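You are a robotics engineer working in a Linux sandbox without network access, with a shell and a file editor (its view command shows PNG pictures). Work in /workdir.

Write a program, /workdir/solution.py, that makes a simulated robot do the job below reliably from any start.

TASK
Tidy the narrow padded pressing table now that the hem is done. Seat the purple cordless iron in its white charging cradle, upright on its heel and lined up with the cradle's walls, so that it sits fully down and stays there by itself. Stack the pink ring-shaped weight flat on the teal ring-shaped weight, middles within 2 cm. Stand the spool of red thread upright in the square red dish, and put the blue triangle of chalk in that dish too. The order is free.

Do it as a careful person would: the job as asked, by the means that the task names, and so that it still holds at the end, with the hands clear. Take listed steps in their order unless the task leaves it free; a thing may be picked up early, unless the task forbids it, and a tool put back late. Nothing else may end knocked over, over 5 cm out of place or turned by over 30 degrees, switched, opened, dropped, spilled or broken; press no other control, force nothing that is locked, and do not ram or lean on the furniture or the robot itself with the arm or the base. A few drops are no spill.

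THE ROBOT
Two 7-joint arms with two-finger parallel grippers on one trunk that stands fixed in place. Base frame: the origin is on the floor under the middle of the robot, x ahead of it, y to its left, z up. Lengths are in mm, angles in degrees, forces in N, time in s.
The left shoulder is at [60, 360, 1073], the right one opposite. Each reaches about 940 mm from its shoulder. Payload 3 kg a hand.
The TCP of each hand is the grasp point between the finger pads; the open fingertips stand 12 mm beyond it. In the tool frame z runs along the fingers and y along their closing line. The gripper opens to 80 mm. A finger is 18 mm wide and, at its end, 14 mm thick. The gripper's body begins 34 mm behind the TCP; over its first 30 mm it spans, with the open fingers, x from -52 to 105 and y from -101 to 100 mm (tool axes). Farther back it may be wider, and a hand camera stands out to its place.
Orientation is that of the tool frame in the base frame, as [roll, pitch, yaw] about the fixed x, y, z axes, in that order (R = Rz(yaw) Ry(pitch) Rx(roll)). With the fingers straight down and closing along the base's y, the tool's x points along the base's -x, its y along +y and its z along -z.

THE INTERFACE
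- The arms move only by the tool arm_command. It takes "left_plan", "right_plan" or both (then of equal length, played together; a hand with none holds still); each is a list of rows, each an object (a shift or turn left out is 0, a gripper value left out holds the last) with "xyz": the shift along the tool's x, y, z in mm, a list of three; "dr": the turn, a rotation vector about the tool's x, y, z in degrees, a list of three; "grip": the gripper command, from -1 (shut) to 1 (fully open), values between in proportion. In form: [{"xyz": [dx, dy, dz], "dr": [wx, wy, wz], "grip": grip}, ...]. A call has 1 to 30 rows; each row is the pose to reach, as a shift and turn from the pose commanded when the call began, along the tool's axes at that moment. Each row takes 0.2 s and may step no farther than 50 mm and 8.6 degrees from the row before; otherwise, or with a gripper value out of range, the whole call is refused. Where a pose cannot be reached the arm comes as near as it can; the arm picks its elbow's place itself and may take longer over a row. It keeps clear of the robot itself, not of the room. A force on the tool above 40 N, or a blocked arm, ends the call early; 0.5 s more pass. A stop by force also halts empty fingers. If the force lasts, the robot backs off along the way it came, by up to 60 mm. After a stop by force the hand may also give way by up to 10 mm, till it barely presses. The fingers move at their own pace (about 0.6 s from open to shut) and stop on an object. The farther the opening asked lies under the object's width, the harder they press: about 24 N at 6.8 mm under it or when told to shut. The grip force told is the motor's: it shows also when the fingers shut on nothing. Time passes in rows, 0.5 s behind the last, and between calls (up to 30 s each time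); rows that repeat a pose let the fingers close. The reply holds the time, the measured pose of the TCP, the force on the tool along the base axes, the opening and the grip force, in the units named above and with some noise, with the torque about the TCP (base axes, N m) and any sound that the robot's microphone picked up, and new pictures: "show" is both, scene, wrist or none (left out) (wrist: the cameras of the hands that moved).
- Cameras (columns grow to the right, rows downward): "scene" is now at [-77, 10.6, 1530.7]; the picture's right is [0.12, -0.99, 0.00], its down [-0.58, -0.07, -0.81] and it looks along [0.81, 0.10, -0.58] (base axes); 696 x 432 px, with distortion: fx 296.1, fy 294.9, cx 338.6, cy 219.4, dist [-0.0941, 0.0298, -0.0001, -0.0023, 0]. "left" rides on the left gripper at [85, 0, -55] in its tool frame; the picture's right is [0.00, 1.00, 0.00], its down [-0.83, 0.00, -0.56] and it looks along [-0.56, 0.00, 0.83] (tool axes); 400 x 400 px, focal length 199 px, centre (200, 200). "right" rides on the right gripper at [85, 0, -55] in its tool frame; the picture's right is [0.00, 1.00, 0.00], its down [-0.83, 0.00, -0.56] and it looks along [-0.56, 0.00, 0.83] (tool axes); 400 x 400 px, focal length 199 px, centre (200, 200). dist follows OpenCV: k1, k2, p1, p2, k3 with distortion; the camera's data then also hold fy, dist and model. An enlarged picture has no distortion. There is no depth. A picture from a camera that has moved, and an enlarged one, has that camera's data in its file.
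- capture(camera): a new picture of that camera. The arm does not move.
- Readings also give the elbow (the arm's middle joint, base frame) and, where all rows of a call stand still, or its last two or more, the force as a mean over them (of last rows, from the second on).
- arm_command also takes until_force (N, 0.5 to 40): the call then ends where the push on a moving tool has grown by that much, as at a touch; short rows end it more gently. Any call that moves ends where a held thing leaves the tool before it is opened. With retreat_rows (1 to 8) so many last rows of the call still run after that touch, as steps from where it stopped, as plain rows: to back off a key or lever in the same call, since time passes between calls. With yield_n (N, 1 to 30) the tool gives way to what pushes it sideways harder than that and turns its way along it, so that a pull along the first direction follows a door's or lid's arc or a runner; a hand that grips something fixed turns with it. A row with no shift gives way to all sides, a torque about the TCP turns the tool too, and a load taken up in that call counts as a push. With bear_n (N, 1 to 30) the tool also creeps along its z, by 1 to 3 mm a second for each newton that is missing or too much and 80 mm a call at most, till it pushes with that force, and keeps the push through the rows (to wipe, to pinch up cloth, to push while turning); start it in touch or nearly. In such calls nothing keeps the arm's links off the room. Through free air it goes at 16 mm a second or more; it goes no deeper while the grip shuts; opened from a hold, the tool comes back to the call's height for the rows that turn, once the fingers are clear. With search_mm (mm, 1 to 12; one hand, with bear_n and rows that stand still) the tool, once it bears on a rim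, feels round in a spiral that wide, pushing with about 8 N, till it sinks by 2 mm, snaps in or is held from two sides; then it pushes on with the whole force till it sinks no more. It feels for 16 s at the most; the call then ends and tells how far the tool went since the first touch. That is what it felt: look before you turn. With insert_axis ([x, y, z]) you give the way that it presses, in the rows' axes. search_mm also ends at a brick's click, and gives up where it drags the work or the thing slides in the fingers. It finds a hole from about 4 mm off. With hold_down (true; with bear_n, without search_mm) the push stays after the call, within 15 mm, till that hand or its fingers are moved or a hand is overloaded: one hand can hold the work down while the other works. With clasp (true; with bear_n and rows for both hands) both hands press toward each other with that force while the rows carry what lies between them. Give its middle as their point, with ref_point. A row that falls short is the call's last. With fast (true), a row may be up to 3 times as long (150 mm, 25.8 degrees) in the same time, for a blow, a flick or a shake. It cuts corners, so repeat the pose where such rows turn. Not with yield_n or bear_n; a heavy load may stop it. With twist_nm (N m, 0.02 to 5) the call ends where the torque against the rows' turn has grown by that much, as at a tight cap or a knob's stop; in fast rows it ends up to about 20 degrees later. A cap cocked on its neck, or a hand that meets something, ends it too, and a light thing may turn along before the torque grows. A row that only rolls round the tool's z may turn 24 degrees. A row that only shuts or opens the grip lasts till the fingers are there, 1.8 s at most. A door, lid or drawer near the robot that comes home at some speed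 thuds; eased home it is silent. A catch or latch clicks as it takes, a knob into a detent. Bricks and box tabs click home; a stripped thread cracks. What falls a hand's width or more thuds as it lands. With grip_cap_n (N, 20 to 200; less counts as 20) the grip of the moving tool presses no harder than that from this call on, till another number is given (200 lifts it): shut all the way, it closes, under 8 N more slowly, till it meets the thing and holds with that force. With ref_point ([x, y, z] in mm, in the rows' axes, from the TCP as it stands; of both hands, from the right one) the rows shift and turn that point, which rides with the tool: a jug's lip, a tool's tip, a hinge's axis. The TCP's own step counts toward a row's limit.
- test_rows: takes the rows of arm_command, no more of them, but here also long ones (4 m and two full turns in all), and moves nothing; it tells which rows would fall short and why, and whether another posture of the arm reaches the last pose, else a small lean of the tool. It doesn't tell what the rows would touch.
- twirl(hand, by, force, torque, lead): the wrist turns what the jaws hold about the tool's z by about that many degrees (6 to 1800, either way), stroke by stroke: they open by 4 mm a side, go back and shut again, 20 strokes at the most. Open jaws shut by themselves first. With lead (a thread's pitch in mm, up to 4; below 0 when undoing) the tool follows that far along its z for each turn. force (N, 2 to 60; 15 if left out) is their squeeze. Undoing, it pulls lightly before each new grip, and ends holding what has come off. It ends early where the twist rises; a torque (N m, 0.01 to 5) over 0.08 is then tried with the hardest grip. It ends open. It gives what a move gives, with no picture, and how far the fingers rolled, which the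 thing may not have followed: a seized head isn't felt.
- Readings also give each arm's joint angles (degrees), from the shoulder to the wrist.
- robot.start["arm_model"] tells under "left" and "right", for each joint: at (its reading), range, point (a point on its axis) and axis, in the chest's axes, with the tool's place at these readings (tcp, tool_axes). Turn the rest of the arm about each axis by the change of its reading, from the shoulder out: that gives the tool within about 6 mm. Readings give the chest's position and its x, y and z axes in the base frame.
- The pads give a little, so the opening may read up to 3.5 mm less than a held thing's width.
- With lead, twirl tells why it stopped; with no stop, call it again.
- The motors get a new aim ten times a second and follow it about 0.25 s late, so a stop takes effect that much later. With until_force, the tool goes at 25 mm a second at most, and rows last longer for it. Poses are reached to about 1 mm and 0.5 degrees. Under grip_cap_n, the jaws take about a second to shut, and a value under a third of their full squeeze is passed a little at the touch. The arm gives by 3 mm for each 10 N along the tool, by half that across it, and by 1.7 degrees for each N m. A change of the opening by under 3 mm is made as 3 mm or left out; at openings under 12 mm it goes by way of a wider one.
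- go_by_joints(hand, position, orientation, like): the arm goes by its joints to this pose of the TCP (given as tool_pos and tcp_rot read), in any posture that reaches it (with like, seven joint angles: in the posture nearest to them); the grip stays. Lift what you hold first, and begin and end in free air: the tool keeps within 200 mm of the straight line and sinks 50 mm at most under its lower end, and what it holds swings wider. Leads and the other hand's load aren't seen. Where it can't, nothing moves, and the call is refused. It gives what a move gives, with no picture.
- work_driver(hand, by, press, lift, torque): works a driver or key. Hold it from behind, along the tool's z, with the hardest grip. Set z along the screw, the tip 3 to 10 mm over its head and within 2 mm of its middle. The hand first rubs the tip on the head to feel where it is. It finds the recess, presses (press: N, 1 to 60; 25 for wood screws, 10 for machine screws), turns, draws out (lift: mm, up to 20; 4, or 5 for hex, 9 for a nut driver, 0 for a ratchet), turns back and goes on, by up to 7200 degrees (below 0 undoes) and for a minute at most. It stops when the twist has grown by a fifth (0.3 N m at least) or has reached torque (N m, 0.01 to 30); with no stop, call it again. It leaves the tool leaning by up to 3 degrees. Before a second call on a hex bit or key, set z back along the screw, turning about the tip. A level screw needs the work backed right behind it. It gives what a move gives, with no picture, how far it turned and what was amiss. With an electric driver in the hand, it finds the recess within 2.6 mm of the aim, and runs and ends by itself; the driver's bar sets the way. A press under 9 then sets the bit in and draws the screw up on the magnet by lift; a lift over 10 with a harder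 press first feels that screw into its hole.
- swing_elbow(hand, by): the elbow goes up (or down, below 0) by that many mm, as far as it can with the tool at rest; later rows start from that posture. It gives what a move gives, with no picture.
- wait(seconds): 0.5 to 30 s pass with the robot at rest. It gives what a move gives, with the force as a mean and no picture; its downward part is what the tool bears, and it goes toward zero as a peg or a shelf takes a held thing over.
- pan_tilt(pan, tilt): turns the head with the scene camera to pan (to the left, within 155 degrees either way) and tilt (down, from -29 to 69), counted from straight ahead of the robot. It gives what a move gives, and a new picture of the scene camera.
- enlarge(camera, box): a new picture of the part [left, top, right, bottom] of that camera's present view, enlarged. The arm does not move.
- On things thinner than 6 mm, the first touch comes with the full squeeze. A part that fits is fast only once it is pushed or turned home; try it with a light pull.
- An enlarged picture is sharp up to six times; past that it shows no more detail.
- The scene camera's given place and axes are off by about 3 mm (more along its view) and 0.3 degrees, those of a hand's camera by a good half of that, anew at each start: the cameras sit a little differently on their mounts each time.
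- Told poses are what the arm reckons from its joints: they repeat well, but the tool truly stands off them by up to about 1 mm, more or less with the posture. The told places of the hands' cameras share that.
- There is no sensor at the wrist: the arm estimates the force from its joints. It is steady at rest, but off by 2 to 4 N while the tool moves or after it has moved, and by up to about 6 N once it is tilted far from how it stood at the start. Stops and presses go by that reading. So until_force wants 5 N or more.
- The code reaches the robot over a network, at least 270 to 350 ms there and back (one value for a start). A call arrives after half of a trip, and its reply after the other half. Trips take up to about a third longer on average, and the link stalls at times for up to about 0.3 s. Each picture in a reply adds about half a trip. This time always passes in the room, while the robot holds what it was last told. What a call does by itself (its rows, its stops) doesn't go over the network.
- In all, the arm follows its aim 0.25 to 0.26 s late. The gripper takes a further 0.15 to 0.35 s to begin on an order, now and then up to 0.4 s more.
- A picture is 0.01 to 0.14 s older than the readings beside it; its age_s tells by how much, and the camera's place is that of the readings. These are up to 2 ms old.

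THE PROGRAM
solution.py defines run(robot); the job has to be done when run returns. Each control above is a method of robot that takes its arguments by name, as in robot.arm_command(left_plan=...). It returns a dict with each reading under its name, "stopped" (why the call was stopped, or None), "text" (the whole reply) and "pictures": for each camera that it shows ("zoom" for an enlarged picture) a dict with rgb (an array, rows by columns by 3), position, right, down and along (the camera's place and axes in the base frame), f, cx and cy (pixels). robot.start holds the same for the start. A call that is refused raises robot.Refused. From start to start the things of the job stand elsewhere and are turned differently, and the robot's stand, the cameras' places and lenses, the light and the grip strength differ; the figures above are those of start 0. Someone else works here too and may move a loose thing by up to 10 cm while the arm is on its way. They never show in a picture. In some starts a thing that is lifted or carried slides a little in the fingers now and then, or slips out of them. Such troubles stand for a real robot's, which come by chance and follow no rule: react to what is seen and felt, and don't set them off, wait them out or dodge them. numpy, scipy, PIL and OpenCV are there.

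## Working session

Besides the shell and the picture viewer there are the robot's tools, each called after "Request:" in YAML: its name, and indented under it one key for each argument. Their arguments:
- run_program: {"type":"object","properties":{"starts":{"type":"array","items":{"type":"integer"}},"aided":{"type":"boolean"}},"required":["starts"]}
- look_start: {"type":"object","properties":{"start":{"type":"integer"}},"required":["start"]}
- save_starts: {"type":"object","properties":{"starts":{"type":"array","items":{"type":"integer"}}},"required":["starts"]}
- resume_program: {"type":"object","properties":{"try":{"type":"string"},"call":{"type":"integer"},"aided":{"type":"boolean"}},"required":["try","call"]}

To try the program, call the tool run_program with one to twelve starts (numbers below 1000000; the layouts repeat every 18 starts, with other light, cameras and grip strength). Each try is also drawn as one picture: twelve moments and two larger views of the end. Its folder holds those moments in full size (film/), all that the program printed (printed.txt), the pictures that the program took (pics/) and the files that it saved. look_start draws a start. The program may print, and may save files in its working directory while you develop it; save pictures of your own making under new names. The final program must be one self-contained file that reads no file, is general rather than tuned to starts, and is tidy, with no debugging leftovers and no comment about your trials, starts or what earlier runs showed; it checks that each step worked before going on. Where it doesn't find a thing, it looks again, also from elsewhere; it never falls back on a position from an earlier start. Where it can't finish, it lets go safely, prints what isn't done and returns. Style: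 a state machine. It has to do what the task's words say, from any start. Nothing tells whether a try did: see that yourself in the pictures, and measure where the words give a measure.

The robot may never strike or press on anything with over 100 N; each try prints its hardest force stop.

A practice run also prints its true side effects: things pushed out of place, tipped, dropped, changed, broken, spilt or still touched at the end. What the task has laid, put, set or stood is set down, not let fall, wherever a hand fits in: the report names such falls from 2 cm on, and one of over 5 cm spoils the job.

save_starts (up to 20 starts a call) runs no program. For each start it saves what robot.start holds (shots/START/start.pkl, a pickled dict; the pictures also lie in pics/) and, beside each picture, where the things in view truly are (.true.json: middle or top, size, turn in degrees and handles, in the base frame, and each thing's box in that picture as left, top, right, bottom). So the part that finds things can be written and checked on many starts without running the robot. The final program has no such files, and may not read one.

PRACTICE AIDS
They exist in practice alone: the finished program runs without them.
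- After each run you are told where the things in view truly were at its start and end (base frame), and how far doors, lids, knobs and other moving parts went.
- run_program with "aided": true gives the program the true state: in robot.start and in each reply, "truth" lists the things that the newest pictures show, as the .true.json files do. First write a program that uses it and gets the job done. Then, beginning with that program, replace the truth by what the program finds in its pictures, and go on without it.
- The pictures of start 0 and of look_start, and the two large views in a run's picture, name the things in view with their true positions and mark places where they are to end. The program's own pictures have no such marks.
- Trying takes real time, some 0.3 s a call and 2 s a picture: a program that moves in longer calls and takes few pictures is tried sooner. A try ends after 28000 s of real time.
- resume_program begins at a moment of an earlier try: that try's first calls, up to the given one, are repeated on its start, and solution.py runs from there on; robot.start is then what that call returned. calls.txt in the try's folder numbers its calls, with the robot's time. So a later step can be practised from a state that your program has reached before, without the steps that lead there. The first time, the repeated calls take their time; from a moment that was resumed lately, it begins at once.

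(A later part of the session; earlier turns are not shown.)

```bash
cd /workdir/dev && wc -l src/* && cat build.sh && cat ed.py && cat wrap.py && cat src/a_geom.py
```

```text
  227 src/a_geom.py
  197 src/b_see.py
  131 src/c_arm.py
  166 src/d_plan.py
  360 src/e_job.py
 1081 total
#!/bin/bash
# build.sh truth|spy|final
cd /workdir
cat dev/src/[a-z]_*.py > dev/main.py
cp dev/main.py solution.py
if [ "$1" != final ]; then
cat dev/wrap.py >> solution.py
[ "$1" = truth ] && echo "USE_TRUTH=True" >> solution.py || echo "USE_TRUTH=False" >> solution.py
echo "STATES='survey sight_cradle approach reach grip carry lower release withdraw inspect recover finish'.split()" >> solution.py
fi
python3 -c "import ast;ast.parse(open('/workdir/solution.py').read())" && wc -l solution.py
def sub(f,a,b):
    s=open(f).read(); assert s.count(a)==1,(f,a,s.count(a)); open(f,'w').write(s.replace(a,b))
A,B,C,D,E=['/workdir/dev/src/%s.py'%n for n in('a_geom','b_see','c_arm','d_plan','e_job')]
W='/workdir/dev/wrap.py'


# ================= dev wrapper
import hashlib, json, time as _time
_NAMES={'cordless iron':'iron','iron charging base':'cradle','red sorting dish':'dish','tailors chalk':'chalk','thread spool':'spool'}
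class _Spy:
    def __init__(s,robot):
        s._r=robot; s.start=robot.start; s.Refused=robot.Refused; s.T={}; s.raw={}; s.log=[]; s.job=None; s.state=''; s.n=0; s.t=0; s.inview=set(); s.upd(robot.start)
    def upd(s,r):
        s.t=r.get('time',s.t)
        if 'truth' in r and r.get('pictures'):
            ws=[t for t in r['truth'] if t['name']=='pattern weight']; s.inview=set()
            for t in r['truth']:
                n=_NAMES.get(t['name'])
                if t['name']=='pattern weight':
                    if len(ws)==2: n=['pink ring','teal ring'][ws.index(t)]
                    elif 'teal ring' in s.T and 'pink ring' in s.T:
                        n=min(['pink ring','teal ring'],key=lambda k:norm(s.T[k][:3,3]+[0,0,7]-t['centre']))
                        j=s.job
                        if j and j.step and j.step.thing=='pink ring' and norm(s.T['teal ring'][:3,3]+[0,0,7]-t['centre'])>3 and j.held is not None and t['centre'][2]>906: n='pink ring'
                    else: n='pink ring'
                if n is None: continue
                s.inview.add(n)
                if n=='cradle': P=placed(*t.get('top',t.get('centre'))[:2],897,t['yaw'])
                else:
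                    P=placed(*t['centre'][:2],t['centre'][2]-{'iron':125,'dish':12,'chalk':4,'spool':26}.get(n,7),t['yaw'])
                    if n=='chalk': P=P@shift([0,-3.7,0])
                j=s.job; held=j is not None and j.held is not None and j.step.thing==n
                if n in s.T and not held and not (j and j.step and j.step.thing==n and s.state in('release','inspect')) and (norm(P[:3,3]-s.T[n][:3,3])>3 or abs(t.get('tilt',0)-s.raw[n].get('tilt',0))>3):
                    print('  ## moved',n,s.raw[n].get('centre'),s.raw[n]['yaw'],'->',t.get('centre'),t['yaw'],'tilt',t.get('tilt'),'in',s.state)
                s.T[n]=P; s.raw[n]=t
                if held:
                    c=moved(inverse(j.arm.tool),t['centre'])
                    if s.state=='grip' or s.c0 is None: s.c0=c
                    if norm(c-s.c0)>2.5 or t['tilt']>(1 if n=='iron' else 7): s.say('  ## in hand %s %s tilt %d w %.0f'%(n,np.round(c-s.c0),t['tilt'],j.arm.width))
        for cam,p in (r.get('pictures') or {}).items():
            j=s.job
            e={'md5':hashlib.md5(np.ascontiguousarray(p['rgb']).tobytes()).hexdigest(),'cam':cam,'state':s.state,'call':s.n,'t':s.t,
               'T':{k:v.tolist() for k,v in s.T.items()},'raw':dict(s.raw),'inview':list(s.inview)}
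            if j and j.step:
                e.update(arms={a.side:[a.tool.tolist(),a.width] for a in j.arms},thing=j.step.thing,side=j.arm.side,tool=j.arm.tool.tolist(),width=j.arm.width,held=None if j.held is None else j.held.tolist(),known={k:v.tolist() for k,v in j.known.items()})
            s.log.append(e)
    c0=None; said=''; F=[]
    def say(s,x):
        if x!=s.said: print(x,s.state,s.n)
        s.said=x
    def __getattr__(s,k):
        f=getattr(s._r,k)
        def g(**kw):
            s.n+=1; r=f(**kw); s.upd(r)
            if 'right_force' in r and s.job and s.job.arm: d=s.job.arm.side; s.F.append([s.n,s.state,k]+[r[d+x] for x in('_tool_pos','_tcp_rot','_force','_wrist_torque','_gripper_width','_finger_force')]+[r.get('stopped')])
            if r.get('stopped') and s.state not in('lower',): print('  stop',s.n,s.state,r['stopped'][:70])
            if 'sound' in r.get('text','').lower() or 'heard' in r.get('text','').lower(): print('  snd',s.n,s.state,[l for l in r['text'].split('\n') if 'sound' in l.lower() or 'heard' in l.lower()])
            return r
        return g
def _err(n,P,T):
    d=inverse(T)@P; per=SHAPES[n].period
    if not per: return np.r_[P[:3,3]-T[:3,3],0]
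    return np.r_[d[:3,3],wrapped(yaw_of(d),per)]
def run(robot):
    spy=_Spy(robot); job=Job(spy); spy.job=job; trail=[]
    def traced(name):
        f=getattr(job,name)
        def g():
            spy.state=name; trail.append(name[:3 if name[0]=='r' else 2]+(str(spy.n) if name in('approach','grip','lower') else ''))
            if name=='survey': print('[%d]'%spy.n,' '.join(trail[:-1])); trail.clear()
            return f()
        g.__name__=name; setattr(job,name,g)
    for name in STATES: traced(name)
    note=job.table.note
    def spynote(view,wanted=(),ignored=()):
        before=dict(job.known); seen=note(view,wanted,ignored)
        for n,P in job.known.items():
            if P is not before.get(n) and n in spy.T:
                e=_err(n,P,spy.T[n]); far=norm(view.eye-P[:3,3])>600 and view.eye[2]>1450
                if norm(e[:3])>(15 if far else 7 if n in wanted else 10) or abs(e[3])>8: print('  !! wrong',n,np.round(e).astype(int),spy.state,spy.n)
        for n in wanted:
            if n not in seen and not(n=='teal ring' and spy.state=='inspect'): print('  unseen',n,spy.state,spy.n)
        return seen
    job.table.note=spynote
    mh=job.measure_hold
    def spyhold():
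        old=job.held; view=mh(); n=job.step.thing; P=job.arm.tool@job.held; h={'iron':125,'chalk':4,'spool':26}.get(n,7)
        e=job.arm.tool[:3,:3].T@(moved(P,[0,0,h])-spy.T[n][:3,3]-[0,0,h]); tilt=np.degrees(np.arccos(min(1,P[2,2])))
        if norm(e)>4.5 or abs(tilt-spy.raw[n]['tilt'])>(2 if n=='iron' else 6): spy.say('  !! hold %s %s tilt %.0f/%d'%(n,np.round(e).astype(int),tilt,spy.raw[n]['tilt']))
        return view
    job.measure_hold=spyhold
    try: job.run()
    finally:
        json.dump(spy.log,open('log.json','w')); open('forces.txt','w').write('\n'.join(' '.join(map(str,x)) for x in spy.F))
        print('calls',spy.n,'time',spy.t,'cpu %.0f'%_time.process_time())
from dataclasses import dataclass, field

import cv2
import numpy as np
from scipy.ndimage import gaussian_filter1d
from scipy.spatial import ConvexHull
from scipy.spatial.transform import Rotation

TABLE = 897.0                               # height of the table's top
ZONE = ((190.0, 1010.0), (-330.0, 310.0))   # x and y range in which things are looked for
X, Y, Z = np.eye(3)


# ------------------------------------------------------------------ poses (4 x 4, mm, degrees)

def shift(vector):
    out = np.eye(4)
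    out[:3, 3] = vector
    return out


def turn(vector):
    out = np.eye(4)
    out[:3, :3] = Rotation.from_rotvec(vector, degrees=True).as_matrix()
    return out


def placed(x, y, z, yaw=0.0):
    return shift((x, y, z)) @ turn(Z * yaw)


def inverse(pose):
    return np.linalg.inv(pose)


def moved(pose, points):
    return np.asarray(points, float) @ pose[:3, :3].T + pose[:3, 3]


def rotvec(pose):
    return Rotation.from_matrix(pose[:3, :3]).as_rotvec(degrees=True)


def heading(vector):
    return np.degrees(np.arctan2(vector[1], vector[0]))


def yaw_of(pose):
    return heading(pose[:3, 0])


def wrapped(angle, period=360.0):
    return (angle + period / 2) % period - period / 2


def norm(vector):
    return float(np.linalg.norm(vector))


def apart(a, b):
    """Level distance between two poses."""
    return norm(a[:2, 3] - b[:2, 3])


# ------------------------------------------------------------------ shapes

def circle(radius, count=28):
    angles = np.linspace(0, 2 * np.pi, count, endpoint=False)
    return radius * np.column_stack([np.cos(angles), np.sin(angles)])


def rounded(corners, radius):
    points = (np.asarray(corners, float)[:, None] + circle(radius, 12)).reshape(-1, 2)
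    return points[ConvexHull(points).vertices]


def oblong(x, y, radius=0.0):
    corners = np.array([(1, 1), (-1, 1), (-1, -1), (1, -1)]) * (x / 2 - radius, y / 2 - radius)
    return rounded(corners, radius) if radius else corners


def level(outline, *heights):
    return np.array([(x, y, z) for z in heights for x, y in outline], float)


def mirrored(points):
    return np.vstack([points, np.array(points) * (1, -1, 1)])


def bevelled(outline, bottom, top, bevel):
    """A level plate with its lower and upper edges cut back."""
    middle = outline.mean(0)
    inner = outline - bevel * (outline - middle) / np.linalg.norm(outline - middle, axis=1)[:, None]
    return np.vstack([level(outline, bottom + bevel, top - bevel), level(inner, bottom, top)])


def layer(x0, x1, bevel, half_outline):
    """An upright plate that is the same on both sides of y = 0."""
    outline = np.array(half_outline + [(-y, z) for y, z in half_outline], float)
    inner = outline - bevel * np.column_stack([np.sign(outline[:, 0]) * (np.abs(outline[:, 0]) > 5),
                                               (outline[:, 1] > 200) * 1.5 - (outline[:, 1] < 20)])
    return np.vstack([level(outline, x0 + bevel, x1 - bevel), level(inner, x0, x1)])[:, [2, 0, 1]]


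def along_line(a, b, spacing=3.0):
    """Points on a segment, each with the piece of the segment that it stands for."""
    count = max(1, round(norm(b - a) / spacing))
    return [np.r_[a + (b - a) * (k + 0.5) / count, (b - a) / count] for k in range(count)]


class Solid:
    """A convex piece of a thing. With a wall it is hollow and open at its top.

    A smooth one shows no creases; a joined one goes on above and below, so its level edges do not show."""

    def __init__(self, points, wall=0.0, smooth=False, joined=False):
        hull = ConvexHull(points)
        self.planes = np.unique(hull.equations.round(4), axis=0)
        self.wall = wall
        edges = []
        for i, neighbours in enumerate(hull.neighbors):
            for k, j in enumerate(neighbours):
                n1, n2 = hull.equations[i, :3], hull.equations[j, :3]
                if j > i and n1 @ n2 < 0.9999 and not (joined and max(abs(n1[2]), abs(n2[2])) > 0.99):
                    a, b = hull.points[np.delete(hull.simplices[i], k)]
                    crease = not smooth and n1 @ n2 < 0.5
                    edges += [np.r_[piece, n1, n2, crease] for piece in along_line(a, b)]
        self.edges = np.array(edges)

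    def contour(self, eye):
        rays = eye - self.edges[:, :3]
        front1 = (rays * self.edges[:, 6:9]).sum(1) > 0
        front2 = (rays * self.edges[:, 9:12]).sum(1) > 0
        return self.edges[(front1 != front2) | (front1 & (self.edges[:, 12] > 0)), :6]

    def hides(self, points, eye, grown):
        start = points @ self.planes[:, :3].T + self.planes[:, 3] - grown
        slope = (eye - points) @ self.planes[:, :3].T
        cross = -start / np.where(np.abs(slope) < 1e-9, 1e-9, slope)
        enters = np.where(slope < 0, cross, 0.0).max(1).clip(0)
        leaves = np.where(slope >= 0, cross, 1.0)
        hidden = enters < leaves.min(1).clip(None, 1)
        if self.wall:
            hidden &= (enters > 0) | (self.planes[leaves.argmin(1), 2] < 0.99)
        return hidden

    def distance(self, points):
        gaps = points @ self.planes[:, :3].T + self.planes[:, 3]
        if not self.wall:
            return gaps.max(1)
        sides = gaps[:, np.abs(self.planes[:, 2]) < 0.1].max(1)
        return np.maximum(gaps.max(1), -sides - self.wall)


@dataclass
class Shape:
    """What a thing looks like. Its origin is the middle of its foot."""
    solids: list
    period: float = 0.0                         # turn after which it looks the same; 0 if round
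    top: float = 0.0                            # its height
    rims: list = field(default_factory=list)    # outlines on its flat top, the outer one first
    skins: list = field(default_factory=list)   # (colour, points on the surface, share of them that must show it)
    core: list = field(default_factory=list)    # (colour, height, radius) of level discs that stand out so coloured

    def __post_init__(self):
        loops = [level(rim, self.top) for rim in self.rims[1:]]
        self.points = np.vstack([solid.edges[::3, :3] for solid in self.solids])
        self.marks = np.array([piece for loop in loops for a, b in zip(loop, np.roll(loop, 1, 0))
                               for piece in along_line(a, b)]).reshape(-1, 6)


def ring_shape(colour):
    skin = np.vstack([level(circle(32), 4, 10), level(circle(22, 14), 14)])
    return Shape([Solid(level(circle(32), 0, 14))], 0, 14, [circle(32), circle(11, 16)],
                 [(colour, skin, 0.45)], [(colour, 12, 30)])


def iron_shape():
    """Upright on its heel; x runs from the sole to the handle."""
    handle = [level(circle(10.5, 12) + (x, 0), z) for x, z in ((30.3, 50), (36, 116), (31, 157), (21.5, 186))]
    solids = [layer(-49, -45, 0, [(39, 13), (43, 87), (29.3, 186), (1, 247)]),
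              layer(-43, -26.3, 3.5, [(38.2, 0.5), (42.5, 89), (28.5, 188), (1, 246)]),
              layer(-20, 3, 3.5, [(35, 5.5), (39, 89), (26.8, 189), (1, 239)]),
              mirrored([(4.3, 17.5, 154), (28.8, 19, 169), (26, 16.5, 178), (1.8, 9.5, 222.5)]),
              mirrored([(2.5, 32, 33), (36.3, 31.5, 33), (3, 26, 60.5), (30, 20, 52)]),
              bevelled(oblong(61.3, 70, 6) + (11.1, 0), 2, 30, 4)]
    bars = [Solid(np.vstack(pair), smooth=True, joined=True) for pair in zip(handle, handle[1:])]
    return Shape([Solid(points, smooth=True) for points in solids] + bars, 360, 250,
                 core=[('purple', z, 14) for z in (10, 50, 100, 150, 200, 235)])


def finger_solids(opening):
    """Both fingers in the tool frame, each as a pad, a slanting bar and a root in two parts."""
    sections = [[(0, -6), (0, 9), (13.5, 9), (14, -6)], [(7.5, -6), (14, -6), (26, -21.5), (17.5, -21.5)],
                [(17.5, -21.5), (26, -21.5), (26, -35), (17.5, -35)], [(11, -25), (18, -23.5), (18, -35), (11, -35)]]
    return [Solid([(x, (y + opening / 2) * side, z) for x in (-9, 9) for y, z in section])
            for section in sections for side in (1, -1)]


def hand_solids(opening):
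    return finger_solids(opening) + [Solid(np.vstack([level(oblong(40, 204), -34), level(oblong(64, 204), -75)]))]


TRIANGLE = rounded([(0, 15.5), (-13.42, -7.75), (13.42, -7.75)], 7)
SHAPES = {
    'iron': iron_shape(),
    'dish': Shape([Solid(np.vstack([level(oblong(88.5, 88.5, 6), 4, 25), level(oblong(82, 82, 6), 0)]), 3, True)],
                  90, 25, [oblong(88.5, 88.5, 6)],
                  [('bright red', np.vstack([level(oblong(86, 86, 12), 25), level(oblong(70, 70, 15), 4)]), 0.6)],
                  [('bright red', 18, 44)]),
    'teal ring': ring_shape('teal'),
    'pink ring': ring_shape('pink'),
    'spool': Shape([Solid(level(circle(15.6, 16), 49, 52)), Solid(level(circle(12.8, 24), 5, 49), smooth=True),
                    Solid(level(circle(15.6, 16), 0, 2.5))], 0, 52, [circle(15.6, 16), circle(4.3, 10)],
                   [('red', level(circle(12.8, 16), 14, 24, 34), 0.4), ('white', level(circle(10, 12), 52), 0.7)],
                   [('red', 12, 12), ('red', 28, 12), ('white', 52, 15)]),
    'chalk': Shape([Solid(bevelled(TRIANGLE, 0, 8, 1.5), smooth=True)], 120, 8, [TRIANGLE],
                   [('blue', level(np.vstack([TRIANGLE * 0.7, TRIANGLE[::3] * 0.3]), 8), 0.7)], [('blue', 6, 16)]),
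    'cradle': Shape([Solid(bevelled(oblong(129, 119, 7.5), 0, 30, 6), smooth=True),
                     Solid(level(oblong(116, 108), 30, 44), wall=8)], 180, 44, [oblong(116, 108), oblong(100, 92)],
                    [('white', np.vstack([level(oblong(108, 100, 20), 44), level(oblong(80, 70, 30), 30)]), 0.9)]),
}
COLOURS = {   # hue, its half range, the least and the most saturation
    'purple': (310, 20, 0.20, 2), 'pink': (338, 18, 0.10, 2), 'red': (1, 14, 0.17, 2), 'bright red': (0, 8, 0.4, 2),
    'teal': (186, 22, 0.14, 2), 'blue': (218, 18, 0.12, 2), 'white': (0, 360, -1, 0.25)}
```

```bash
cd /workdir/dev && cat src/b_see.py
```

```text
# ------------------------------------------------------------------ seeing

def sampled(image, pixels):
    pixels = np.atleast_3d(pixels).astype(np.float32) - 0.5
    return cv2.remap(image, pixels[..., 0], pixels[..., 1], cv2.INTER_LINEAR)


def balanced(rgb):
    """Takes out the colour of the light, as the greyish pixels show it: first overall, then patch by patch."""
    for window in (1401, 121):
        high, low = rgb.max(2), rgb.min(2)
        grey = (high - low < 0.22 * high) & (high > 50)
        white = cv2.blur(rgb * grey[..., None], (window, window)) + 8
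        rgb = rgb * white.mean(2, keepdims=True) / white
    return rgb


def edge_field(rgb, blur=0.8):
    """For each pixel (cos 2a, sin 2a) of the edge's normal; 1 long on a clear edge, 0 off it."""
    red, green, blue = cv2.split(cv2.GaussianBlur(rgb, (0, 0), blur))
    layers = cv2.merge([(red + green + blue) / 3, red - green, blue - green])
    gx, gy = cv2.Scharr(layers, -1, 1, 0) / 32, cv2.Scharr(layers, -1, 0, 1) / 32
    strongest = cv2.dilate((gx * gx + gy * gy).sum(2), np.ones((5, 5)))
    floor = (0.02 * cv2.blur(layers[..., 0], (9, 9)) + 0.5) ** 2
    return np.dstack([(gx * gx - gy * gy).sum(2), 2 * (gx * gy).sum(2)]) / (strongest + floor)[..., None]


def doubled(normals):
    return np.column_stack([normals[:, 0] ** 2 - normals[:, 1] ** 2, 2 * normals[:, 0] * normals[:, 1]])


@dataclass
class Match:
    pose: np.ndarray
    score: float = 0.0     # share of the visible contour that lies on edges, less for wrong colours
    visible: float = 0.0   # share of the contour that is in view


class View:
    """One picture, in which shapes are searched and fitted. Screens are (pose, solids) that may hide them."""

    def __init__(self, picture, screens=()):
        self.picture = picture
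        self.screens = list(screens)
        self.eye = np.array(picture['position'], float)
        self.axes = np.array([picture[key] for key in ('right', 'down', 'along')], float)
        self.rgb = balanced(picture['rgb'].astype(np.float32))
        self.size = np.array(self.rgb.shape[1::-1])
        self.hsv = cv2.cvtColor(cv2.GaussianBlur(self.rgb, (0, 0), 0.8) / 255, cv2.COLOR_RGB2HSV)
        self.edges = edge_field(self.rgb)
        self.tints = {}

    def pixels(self, points):
        x, y, z = np.moveaxis((points - self.eye) @ self.axes.T, -1, 0)
        x, y = x / z.clip(1), y / z.clip(1)
        if 'dist' in self.picture:
            r2 = (x * x + y * y).clip(0, 2)
            gain = 1 + self.picture['dist'][0] * r2 + self.picture['dist'][1] * r2 * r2
            x, y = x * gain, y * gain
        return np.stack([x, y], -1) * self.picture['f'] + (self.picture['cx'], self.picture['cy'])

    def tint(self, colour):
        if colour not in self.tints:
            hue, span, least, most = COLOURS[colour]
            near = (span - np.abs(wrapped(self.hsv[..., 0] - hue))) / 6
            strong = np.minimum(self.hsv[..., 1] - least, most - self.hsv[..., 1]) / 0.08
            self.tints[colour] = (near + 0.5).clip(0, 1) * (strong + 0.5).clip(0, 1)
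        return self.tints[colour]

    def unhidden(self, points, screens, grown):
        pixels = self.pixels(points)
        shown = ((pixels > 2) & (pixels < self.size - 2)).all(1)
        for pose, solids in self.screens + screens:
            local, eye = moved(inverse(pose), points), moved(inverse(pose), self.eye)
            for solid in solids:
                shown &= ~solid.hides(local, eye, grown)
        return shown

    def facing(self, shape, pose, points):
        """Which of a shape's own points it does not hide itself."""
        eye = moved(inverse(pose), self.eye)
        return ~np.any([solid.hides(points, eye, -0.6) for solid in shape.solids], 0)

    def contour(self, shape, pose, screens):
        """The visible contour: points, their normals and lengths in the picture, and its share of all."""
        eye = moved(inverse(pose), self.eye)
        pieces = np.vstack([solid.contour(eye) for solid in shape.solids] + [shape.marks])
        pieces = pieces[self.facing(shape, pose, pieces[:, :3])]
        points, steps = moved(pose, pieces[:, :3]), pieces[:, 3:] @ pose[:3, :3].T
        shown = self.unhidden(points, screens, 1.0)
        points, steps = points[shown], steps[shown]
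        tangents = self.pixels(points + steps / 2) - self.pixels(points - steps / 2)
        lengths = np.linalg.norm(tangents, axis=1) + 1e-6
        return points, tangents[:, ::-1] * (1, -1) / lengths[:, None], lengths, shown.sum() / max(1, len(shown))

    def profiles(self, points, normals, offsets):
        """How much of an edge like the expected one lies at these offsets across the contour."""
        pixels = self.pixels(points)[:, None] + normals[:, None] * offsets[:, None]
        return (sampled(self.edges, pixels) * doubled(normals)[:, None]).sum(2).clip(-0.2)

    def nudge(self, shape, pose, screens, freedom, step):
        """The best pose on a grid of 9 steps along each freedom (a shift and a turn about the origin)."""
        points, normals, lengths, _ = self.contour(shape, pose, screens)
        if len(points) < 8:
            return pose, 0.0
        flows = freedom[:, None, :3] + np.cross(np.radians(freedom[:, None, 3:]), points - pose[:3, 3])
        rates = ((self.pixels(points + flows * 0.1) - self.pixels(points)) * normals).sum(2) * 10 * step
        grid = np.stack(np.meshgrid(*[np.arange(-4, 5)] * len(freedom)), -1).reshape(-1, len(freedom))
        reach = int(min(4 * np.abs(rates).sum(0).max() + 2, 150))
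        profiles = self.profiles(points, normals, np.arange(-4 * reach, 4 * reach + 1) / 4)
        profiles = gaussian_filter1d(profiles, max(1.0, 2 * np.abs(rates).max(0).mean()), axis=1)
        index = np.rint(grid @ rates * 4 + 4 * reach).astype(int).clip(0, 8 * reach)
        scores = profiles[np.arange(len(points)), index] @ lengths / lengths.sum()
        best = np.argmax(scores - 2e-4 * (grid ** 2).sum(1))
        twist = grid[best] @ freedom * step
        return shift(pose[:3, 3] + twist[:3]) @ turn(twist[3:]) @ shift(-pose[:3, 3]) @ pose, scores[best]

    def judge(self, shape, pose, screens):
        """Edges that all run one way prove little, so each direction counts alike."""
        points, normals, lengths, visible = self.contour(shape, pose, screens)
        if len(points) < 8:
            return Match(pose)
        slack = max(0.7, 0.7 * self.picture['f'] / norm(pose[:3, 3] - self.eye))
        on_edge = self.profiles(points, normals, np.linspace(-slack, slack, 7)).max(1).clip(0)
        found = np.linalg.det((normals.T * lengths * on_edge) @ normals)
        expected = np.linalg.det((normals.T * lengths) @ normals + np.eye(2) * 0.02 * lengths.sum())
        score = np.sqrt(max(found, 0) / expected) * min(1.0, visible / 0.2)
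        for colour, skin, needed in shape.skins:
            skin = moved(pose, skin[self.facing(shape, pose, skin)])
            skin = skin[self.unhidden(skin, screens, 1.0)]
            share = sampled(self.tint(colour), self.pixels(skin)[None]).mean() if len(skin) > 2 else 0.8 * needed
            score *= min(1.0, share / needed)
        return Match(pose, score, visible)

    def fit(self, shape, guesses, screens, freedom=None, steps=(2.0, 0.8, 0.3, 0.12)):
        if freedom is None:
            freedom = np.eye(6)[[0, 1, 5] if shape.period else [0, 1]]
        steps = np.array(steps) * max(1.0, norm(guesses[0][:3, 3] - self.eye) / 550)
        rough = sorted((self.nudge(shape, guess, screens, freedom, steps[0]) for guess in guesses),
                       key=lambda result: -result[1])
        matches = []
        for pose, _ in rough[:3]:
            for step in steps[1:]:
                pose, _ = self.nudge(shape, pose, screens, freedom, step)
            matches.append(self.judge(shape, pose, screens))
        return max(matches, key=lambda match: match.score)

    def candidates(self, shape, zone, count=4, cell=2.0):
        """Places on the table where the picture, laid flat, answers best to the shape's colour and rims."""
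        xs, ys = (np.arange(low - 70, high + 70, cell) for low, high in zone)
        plan = np.dstack(np.meshgrid(xs, ys))

        def flat(image, height):
            return sampled(image, self.pixels(np.dstack([plan, np.full(plan.shape[:2], TABLE + height)])))

        offsets = np.dstack(np.meshgrid(*[np.arange(-70, 71, cell)] * 2))
        radii = np.linalg.norm(offsets, axis=2)
        score = np.zeros(plan.shape[:2], np.float32)
        for colour, height, radius in shape.core:
            disc, band = radii < radius, (radii > radius + 8) & (radii < radius + 22)
            kernel = (disc / disc.sum() - band / band.sum()) / len(shape.core)
            score += cv2.filter2D(flat(self.tint(colour), height), -1, kernel)
        if shape.rims:
            cosines, sines = cv2.split(cv2.GaussianBlur(edge_field(flat(self.rgb, shape.top), 0.6), (0, 0), 0.7))
            answers = []
            for yaw in np.arange(0, shape.period or 1, 6):
                loops = [moved(turn(Z * yaw), level(rim, 0)) for rim in shape.rims]
                pieces = np.array([piece for loop in loops for a, b in zip(loop, np.roll(loop, 1, 0))
                                   for piece in along_line(a, b, cell)])
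                pieces = pieces[np.abs(pieces[:, :2]).max(1) < 70]
                weights = -doubled(pieces[:, 3:5] / np.linalg.norm(pieces[:, 3:5], axis=1)[:, None]) / len(pieces)
                kernels = np.zeros(radii.shape + (2,), np.float32)
                columns, rows = np.rint((pieces[:, :2] + 70) / cell).astype(int).T
                np.add.at(kernels, (rows, columns), weights)
                answers.append(cv2.filter2D(cosines, -1, kernels[..., 0]) + cv2.filter2D(sines, -1, kernels[..., 1]))
            score += 1.5 * np.max(answers, 0)
        pixels = self.pixels(np.dstack([plan, np.full(score.shape, TABLE)]))
        for values, (low, high) in ((plan, np.transpose(zone)), (pixels, (0, self.size))):
            score[((values < low) | (values > high)).any(2)] = -1
        places = []
        for _ in range(count):
            place = plan[np.unravel_index(score.argmax(), score.shape)]
            score[np.linalg.norm(plan - place, axis=2) < 16] = -1
            places.append(place)
        return places

    def search(self, shape, zone, screens):
        yaws = np.arange(0, shape.period or 1, 15)
        return [self.fit(shape, [placed(x, y, TABLE, yaw) for yaw in yaws], screens)
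                for x, y in self.candidates(shape, zone)]

    def raised(self, pose, height):
        """The pose that looks much the same but stands at this height."""
        ray = self.eye - pose[:3, 3]
        return shift(ray * (height - pose[2, 3]) / ray[2]) @ pose
```

```bash
cd /workdir/dev && cat src/c_arm.py src/d_plan.py
```

```text
# ------------------------------------------------------------------ arms

DOWN = turn(Y * 180)   # fingers down, closing along the base's y, the camera on the robot's side
POSTURES = {'down': (6, -30, 3, 130, 0, 80, 8), 'level': (45, 0, 0, 140, -130, 56, -30)}   # of the right arm
TOUCH = 6.5   # force that counts as a touch


class Trouble(Exception):
    """A step cannot go on as planned."""


def pointing(yaw, pitch):
    """The tool pointing along a heading, dipped by pitch, with its camera on top."""
    return turn(Z * yaw) @ turn(Y * (90 + pitch)) @ turn(Z * 180)


def backed(tool, distance):
    return tool @ shift(-Z * distance)


def between(a, b, share):
    delta = inverse(a) @ b
    return a @ shift(delta[:3, 3] * share) @ turn(rotvec(delta) * share)


def corners(zone, height=60):
    return np.array([(x, y, TABLE + z) for x in zone[0] for y in zone[1] for z in (0, height)])


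def zoomed(robot, camera, view, points):
    """A new, sharper picture of the part of this view that holds these points."""
    pixels = view.pixels(points).clip(0, view.size)
    box = np.r_[pixels.min(0), pixels.max(0)].round().astype(int)
    if (box[2:] - box[:2]).min() < 16:
        box = np.r_[0, 0, view.size]
    return robot.enlarge(camera=camera, box=box.tolist())['pictures']['zoom']


class Arm:
    def __init__(self, robot, side, readings):
        self.robot, self.side, self.readings = robot, side, readings
        self.sign = 1 if side == 'left' else -1
        self.shoulder = shift((60, 360 * self.sign, 1073))
        self.home = shift((430, 360 * self.sign, 1250)) @ DOWN
        self.posture = 'down'
        self.first_view, self.first_tool = View(readings['pictures'][side]), self.tool
        self.camera_error = self.finger_offset()   # in the tool frame

    @property
    def tool(self):
        pose = shift(self.readings[self.side + '_tool_pos'])
        pose[:3, :3] = Rotation.from_euler('xyz', self.readings[self.side + '_tcp_rot'], degrees=True).as_matrix()
        return pose

    @property
    def width(self):
        return self.readings[self.side + '_gripper_width']

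    def finger_offset(self):
        """How far from their known place the fingers show, which tells how the camera sits on its mount."""
        tool, palm = self.tool, hand_solids(self.width)[-1:]
        match = self.first_view.fit(Shape(finger_solids(self.width)), [tool], [(tool, palm)],
                                    np.hstack([tool[:3, :3].T, np.zeros((3, 3))]), (1.4, 0.6, 0.25, 0.1))
        return (inverse(tool) @ match.pose)[:3, 3] * (match.score > 0.2)

    def play(self, rows, **options):
        self.readings.update(self.robot.arm_command(**{self.side + '_plan': rows}, **options))
        return self.readings['stopped']

    def rows(self, goal, shares):
        delta = inverse(self.tool) @ goal
        return [{'xyz': (delta[:3, 3] * share).tolist(), 'dr': (rotvec(delta) * share).tolist()} for share in shares]

    def check_arrival(self, goal):
        miss = inverse(self.tool) @ goal
        if self.readings['stopped'] or norm(miss[:3, 3]) > 5 or norm(rotvec(miss)) > 3:
            raise Trouble(f'the {self.side} hand fell short: {self.readings["stopped"] or f"by {norm(miss[:3, 3]):.0f} mm"}')

    def move(self, goal, step=45.0):
        """Goes straight to a pose through free air, starting and ending gently."""
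        delta = inverse(self.tool) @ goal
        count = int(np.ceil(np.pi / 2 * max(norm(delta[:3, 3]) / step, norm(rotvec(delta)) / 8, 0.5)))
        if count > 30:
            self.move(between(self.tool, goal, 0.5), step)
            return self.move(goal, step)
        self.play(self.rows(goal, (1 - np.cos(np.pi * np.arange(1, count + 1) / count)) / 2))
        return self.check_arrival(goal)

    def feel(self, goal, step):
        """Goes slowly towards a pose; tells whether something stopped the hand."""
        delta = inverse(self.tool) @ goal
        count = int(np.clip(np.ceil(max(norm(delta[:3, 3]) / step, norm(rotvec(delta)) / 4)), 1, 30))
        return bool(self.play(self.rows(goal, np.arange(1, count + 1) / count), until_force=TOUCH))

    def creep(self, goal):
        """Goes slowly to a pose past things that it should not touch."""
        self.feel(goal, 4)
        self.check_arrival(goal)

    def swing(self, goal, posture):
        """Changes between the fingers-down and the level posture."""
        joints = np.array(POSTURES[posture]) * np.where(np.arange(7) % 2, 1, -self.sign)
        angles = Rotation.from_matrix(goal[:3, :3]).as_euler('xyz', degrees=True)
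        self.readings.update(self.robot.go_by_joints(
            hand=self.side, position=goal[:3, 3].tolist(), orientation=angles.tolist(), like=joints.tolist()))
        self.posture = posture
        self.check_arrival(goal)

    def grip(self, opening):
        self.play([{'grip': float(np.clip(opening / 40 - 1, -1, 1))}] * 3)

    def park(self):
        tool = self.tool
        if self.posture == 'level':
            self.move(shift((min(0, 430 - tool[0, 3]), 0, 1200 - tool[2, 3])) @ tool)
            self.swing(self.home, 'down')
        elif norm(tool[:3, 3] - self.home[:3, 3]) > 10:
            if tool[2, 3] < TABLE + 100:
                self.move(shift(Z * (TABLE + 110 - tool[2, 3])) @ tool)
            self.move(self.home)

    def view(self, points=None):
        """What the hand's camera sees now; enlarged to the given points, if any."""
        if points is None:
            picture = self.robot.capture(camera=self.side)['pictures'][self.side]
        else:
            picture = zoomed(self.robot, self.side, self.first_view, moved(self.first_tool @ inverse(self.tool), points))
        picture = dict(picture, position=picture['position'] - self.tool[:3, :3] @ self.camera_error)
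        return View(picture, [(self.tool, hand_solids(self.width))])


# ------------------------------------------------------------------ planning

@dataclass
class Step:
    thing: str
    base: str          # what it is put in or on
    words: str
    seat: float        # height of its foot above the table once it is there
    support: float     # how far off the base's middle it still rests at that height
    opening: float     # of the fingers on the way in
    slack: float       # by which they open to let go
    widths: tuple      # range of the opening that shows a good hold
    stops: tuple       # distances before the grasp at which the hand looks
    attempts: int = 0
    misses: int = 0    # times that it came down on something else than its seat


def steps():
    """The iron goes first, as it stands in the way; the chalk before the spool, as the palm needs the room."""
    return [Step('iron', 'cradle', 'seat the iron in its cradle', 30, 25, 61, 3.2, (50, 60), (110, 55, 25, 0)),
            Step('chalk', 'dish', 'put the chalk in the dish', 4, 44, 54, 7, (31, 43), (100, 40, 0)),
            Step('spool', 'dish', 'stand the spool in the dish', 4, 44, 60, 25, (21, 35), (100, 40, 0)),
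            Step('pink ring', 'teal ring', 'stack the pink ring on the teal ring', 14, 30, 80, 20, (55, 68), (100, 40, 0))]


HOOK = shift(X * 21) @ turn(Y * 8)   # takes the finger in the iron's loop up to its top, where it bears the weight
LOOSE = 57.2                         # opening at which the fingers can slide along the iron


def hand_points(opening):
    """Points all over the hand, its camera and the wrist, in the tool frame."""
    def block(xs, ys, zs):
        axes = [np.linspace(low, high, 2 + int((high - low) / 10)) for low, high in (xs, ys, zs)]
        return np.stack(np.meshgrid(*axes), -1).reshape(-1, 3)

    return np.vstack([solid.edges[::2, :3] for solid in finger_solids(opening)] + [
        block((-20, 20), (-102, 102), (-35, -34)), block((-32, 32), (-102, 102), (-100, -48)),
        block((20, 105), (-22, 22), (-75, -36)), block((-52, -20), (-22, 22), (-75, -50)),
        level(circle(58), *range(-260, -99, 20)), block((55, 92), (-30, 30), (-200, -110))])


def clearance(points, known, without=()):
    """Least distance between these points and the known things."""
    gaps = [solid.distance(moved(inverse(pose), points[points[:, 2] < pose[2, 3] + SHAPES[name].top + 30]))
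            for name, pose in known.items() if name not in without for solid in SHAPES[name].solids]
    return min([30.0] + [gap.min() for gap in gaps if len(gap)])


def grasps(name):
    """The tool's possible poses in the thing's own frame."""
    if name == 'iron':    # across the sole and the body, one finger where the handle's loop is widest
        return [shift((-22.5, -12 * side, 120)) @ pointing(90 * side, 8) for side in (1, -1)]
    if name == 'chalk':   # from a flat side to the corner opposite
        return [turn(Z * corner) @ placed(0, 3.9, 14, flip) @ DOWN for corner in (0, 120, 240) for flip in (0, 180)]
    height = 37.5 if name == 'spool' else 15   # the spool by its thread, under the upper flange
    return [placed(0, 0, height, yaw) @ DOWN for yaw in range(0, 360, 10)]


def goals(step, known):
    """The poses in which the thing may be set down."""
    base = known[step.base] @ shift(Z * step.seat)
    if step.thing == 'iron':   # the sole stands out, so the play lies on the handle's side; a miss shifts the aim
        return [base @ turn(Z * yaw) @ shift(X * (2.8, 0.3, 5.3)[step.misses % 3]) for yaw in (0, 180)]
    if step.thing == 'chalk':
        return [base @ turn(Z * yaw) @ shift((x, -3.9, 0)) @ turn(Z * corner)
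                for yaw in (0, 90, 180, 270) for x in (-14, 14) for corner in (0, 120, 240)]
    if step.thing == 'spool':
        foot = level(circle(15.6, 16), 4)
        spots = [base @ shift((x, y, 0)) for x in range(-22, 23, 2) for y in range(-22, 23, 2)]
        base = max(spots, key=lambda spot: clearance(moved(spot, foot), known, ('spool', 'iron', 'cradle')))
    return [base @ turn(Z * yaw) for yaw in range(0, 360, 10)]


def is_done(step, known):
    if step.thing not in known or step.base not in known:
        return False
    local = inverse(known[step.thing]) @ known[step.base]
    if abs(local[2, 3] + step.seat) > 3.5 or local[2, 2] < np.cos(np.radians(3.5)):
        return False
    if step.thing == 'iron':
        return -10 < local[0, 3] < 1 and abs(local[1, 3]) < 11 and abs(wrapped(yaw_of(local), 180)) < 6
    if step.thing == 'pink ring':
        return norm(local[:2, 3]) < 12
    return np.abs(inverse(local)[:2, 3]).max() < 35


def around(pose, reach):
    return tuple((value - reach, value + reach) for value in pose[:2, 3])


# ------------------------------------------------------------------ keeping track of the things

SURE = 0.35   # least score of a match that is believed


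class Table:
    """Where the things stand, as far as they have been seen."""

    def __init__(self, job_steps):
        self.known = {}    # name -> pose
        self.doubts = {}   # name -> how far off that pose may be
        self.steps = {step.thing: step for step in job_steps}

    def put(self, name, pose, height, doubt):
        """Notes that a thing should now stand level at this height under the given pose."""
        self.known[name], self.doubts[name] = placed(*pose[:2, 3], height, yaw_of(pose)), doubt

    def screens(self, name):
        return [(pose, SHAPES[other].solids) for other, pose in self.known.items() if other != name]

    def supported(self, view, name, match):
        """A match on the table that lies over the thing's base is fitted anew at the height of its seat."""
        step = self.steps.get(name)
        if step is None or step.base not in self.known:
            return match
        guess = view.raised(match.pose, TABLE + step.seat)
        if np.abs((inverse(self.known[step.base]) @ guess)[:2, 3]).max() > step.support:
            return match
        return view.fit(SHAPES[name], [guess], self.screens(name))

    def is_possible(self, name, match):
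        """Whether enough of a thing shows, and it does not stand inside another one."""
        return match.visible > 0.4 and clearance(moved(match.pose, SHAPES[name].points), self.known, [name]) > -12

    def find(self, view, name, wanted):
        """Tries the thing's last place; searches if it is wanted, or is missing from a place that is in view."""
        shape, screens = SHAPES[name], self.screens(name)
        stayed = Match(None)
        if name in self.known:
            stayed = view.fit(shape, [self.known[name]], screens)
        if not wanted and (stayed.score >= SURE + 0.1 or stayed.visible < 0.6):
            return stayed
        matches = [self.supported(view, name, match) for match in view.search(shape, ZONE, screens)]
        margin = 0.04 if wanted else 0.15   # by which a match elsewhere has to be better; more if it is partly hidden
        return max([stayed] + [match for match in matches if self.is_possible(name, match)],
                   key=lambda match: match.score - (match is not stayed) * (margin + 0.3 * (1 - match.visible)))

    def note(self, view, wanted=(), ignored=()):
        """Takes from a view the wanted things, and others that it shows better or elsewhere. Returns those seen."""
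        seen = set()
        for name, shape in SHAPES.items():
            match = Match(None) if name in ignored else self.find(view, name, name in wanted or name not in self.known)
            if match.score < SURE:
                continue
            seen.add(name)
            pose, last = match.pose, self.known.get(name)
            ray = view.eye - pose[:3, 3]
            doubt = ray @ ray / ray[2] / 130 / match.visible ** 2   # grows with distance and with a flat angle
            if last is not None and shape.period:
                spin = yaw_of(inverse(last) @ pose)
                pose = pose @ turn(Z * (wrapped(spin, shape.period) - spin))
            if (last is None or doubt < self.doubts[name] or name in wanted and match.visible > 0.45
                    or apart(last, pose) > 2 * min(doubt, 10) + 4):
                self.known[name], self.doubts[name] = pose, doubt
        return seen

    def note_lean(self, view, name):
        """Lets a thing rise and lean across the line of sight, and keeps that pose if it plainly fits better."""
        shape, pose, screens = SHAPES[name], self.known[name], self.screens(name)
        ahead = (pose[:3, 3] - view.eye) * (1, 1, 0) / apart(pose, shift(view.eye))
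        freedom = np.array([np.r_[np.cross(Z, ahead), 0, 0, 0], np.r_[Z, 0, 0, 0], np.r_[0, 0, 0, ahead]])
        match = view.fit(shape, [pose], screens, freedom)
        if match.score > view.judge(shape, pose, screens).score + 0.15:
            self.known[name] = match.pose
```

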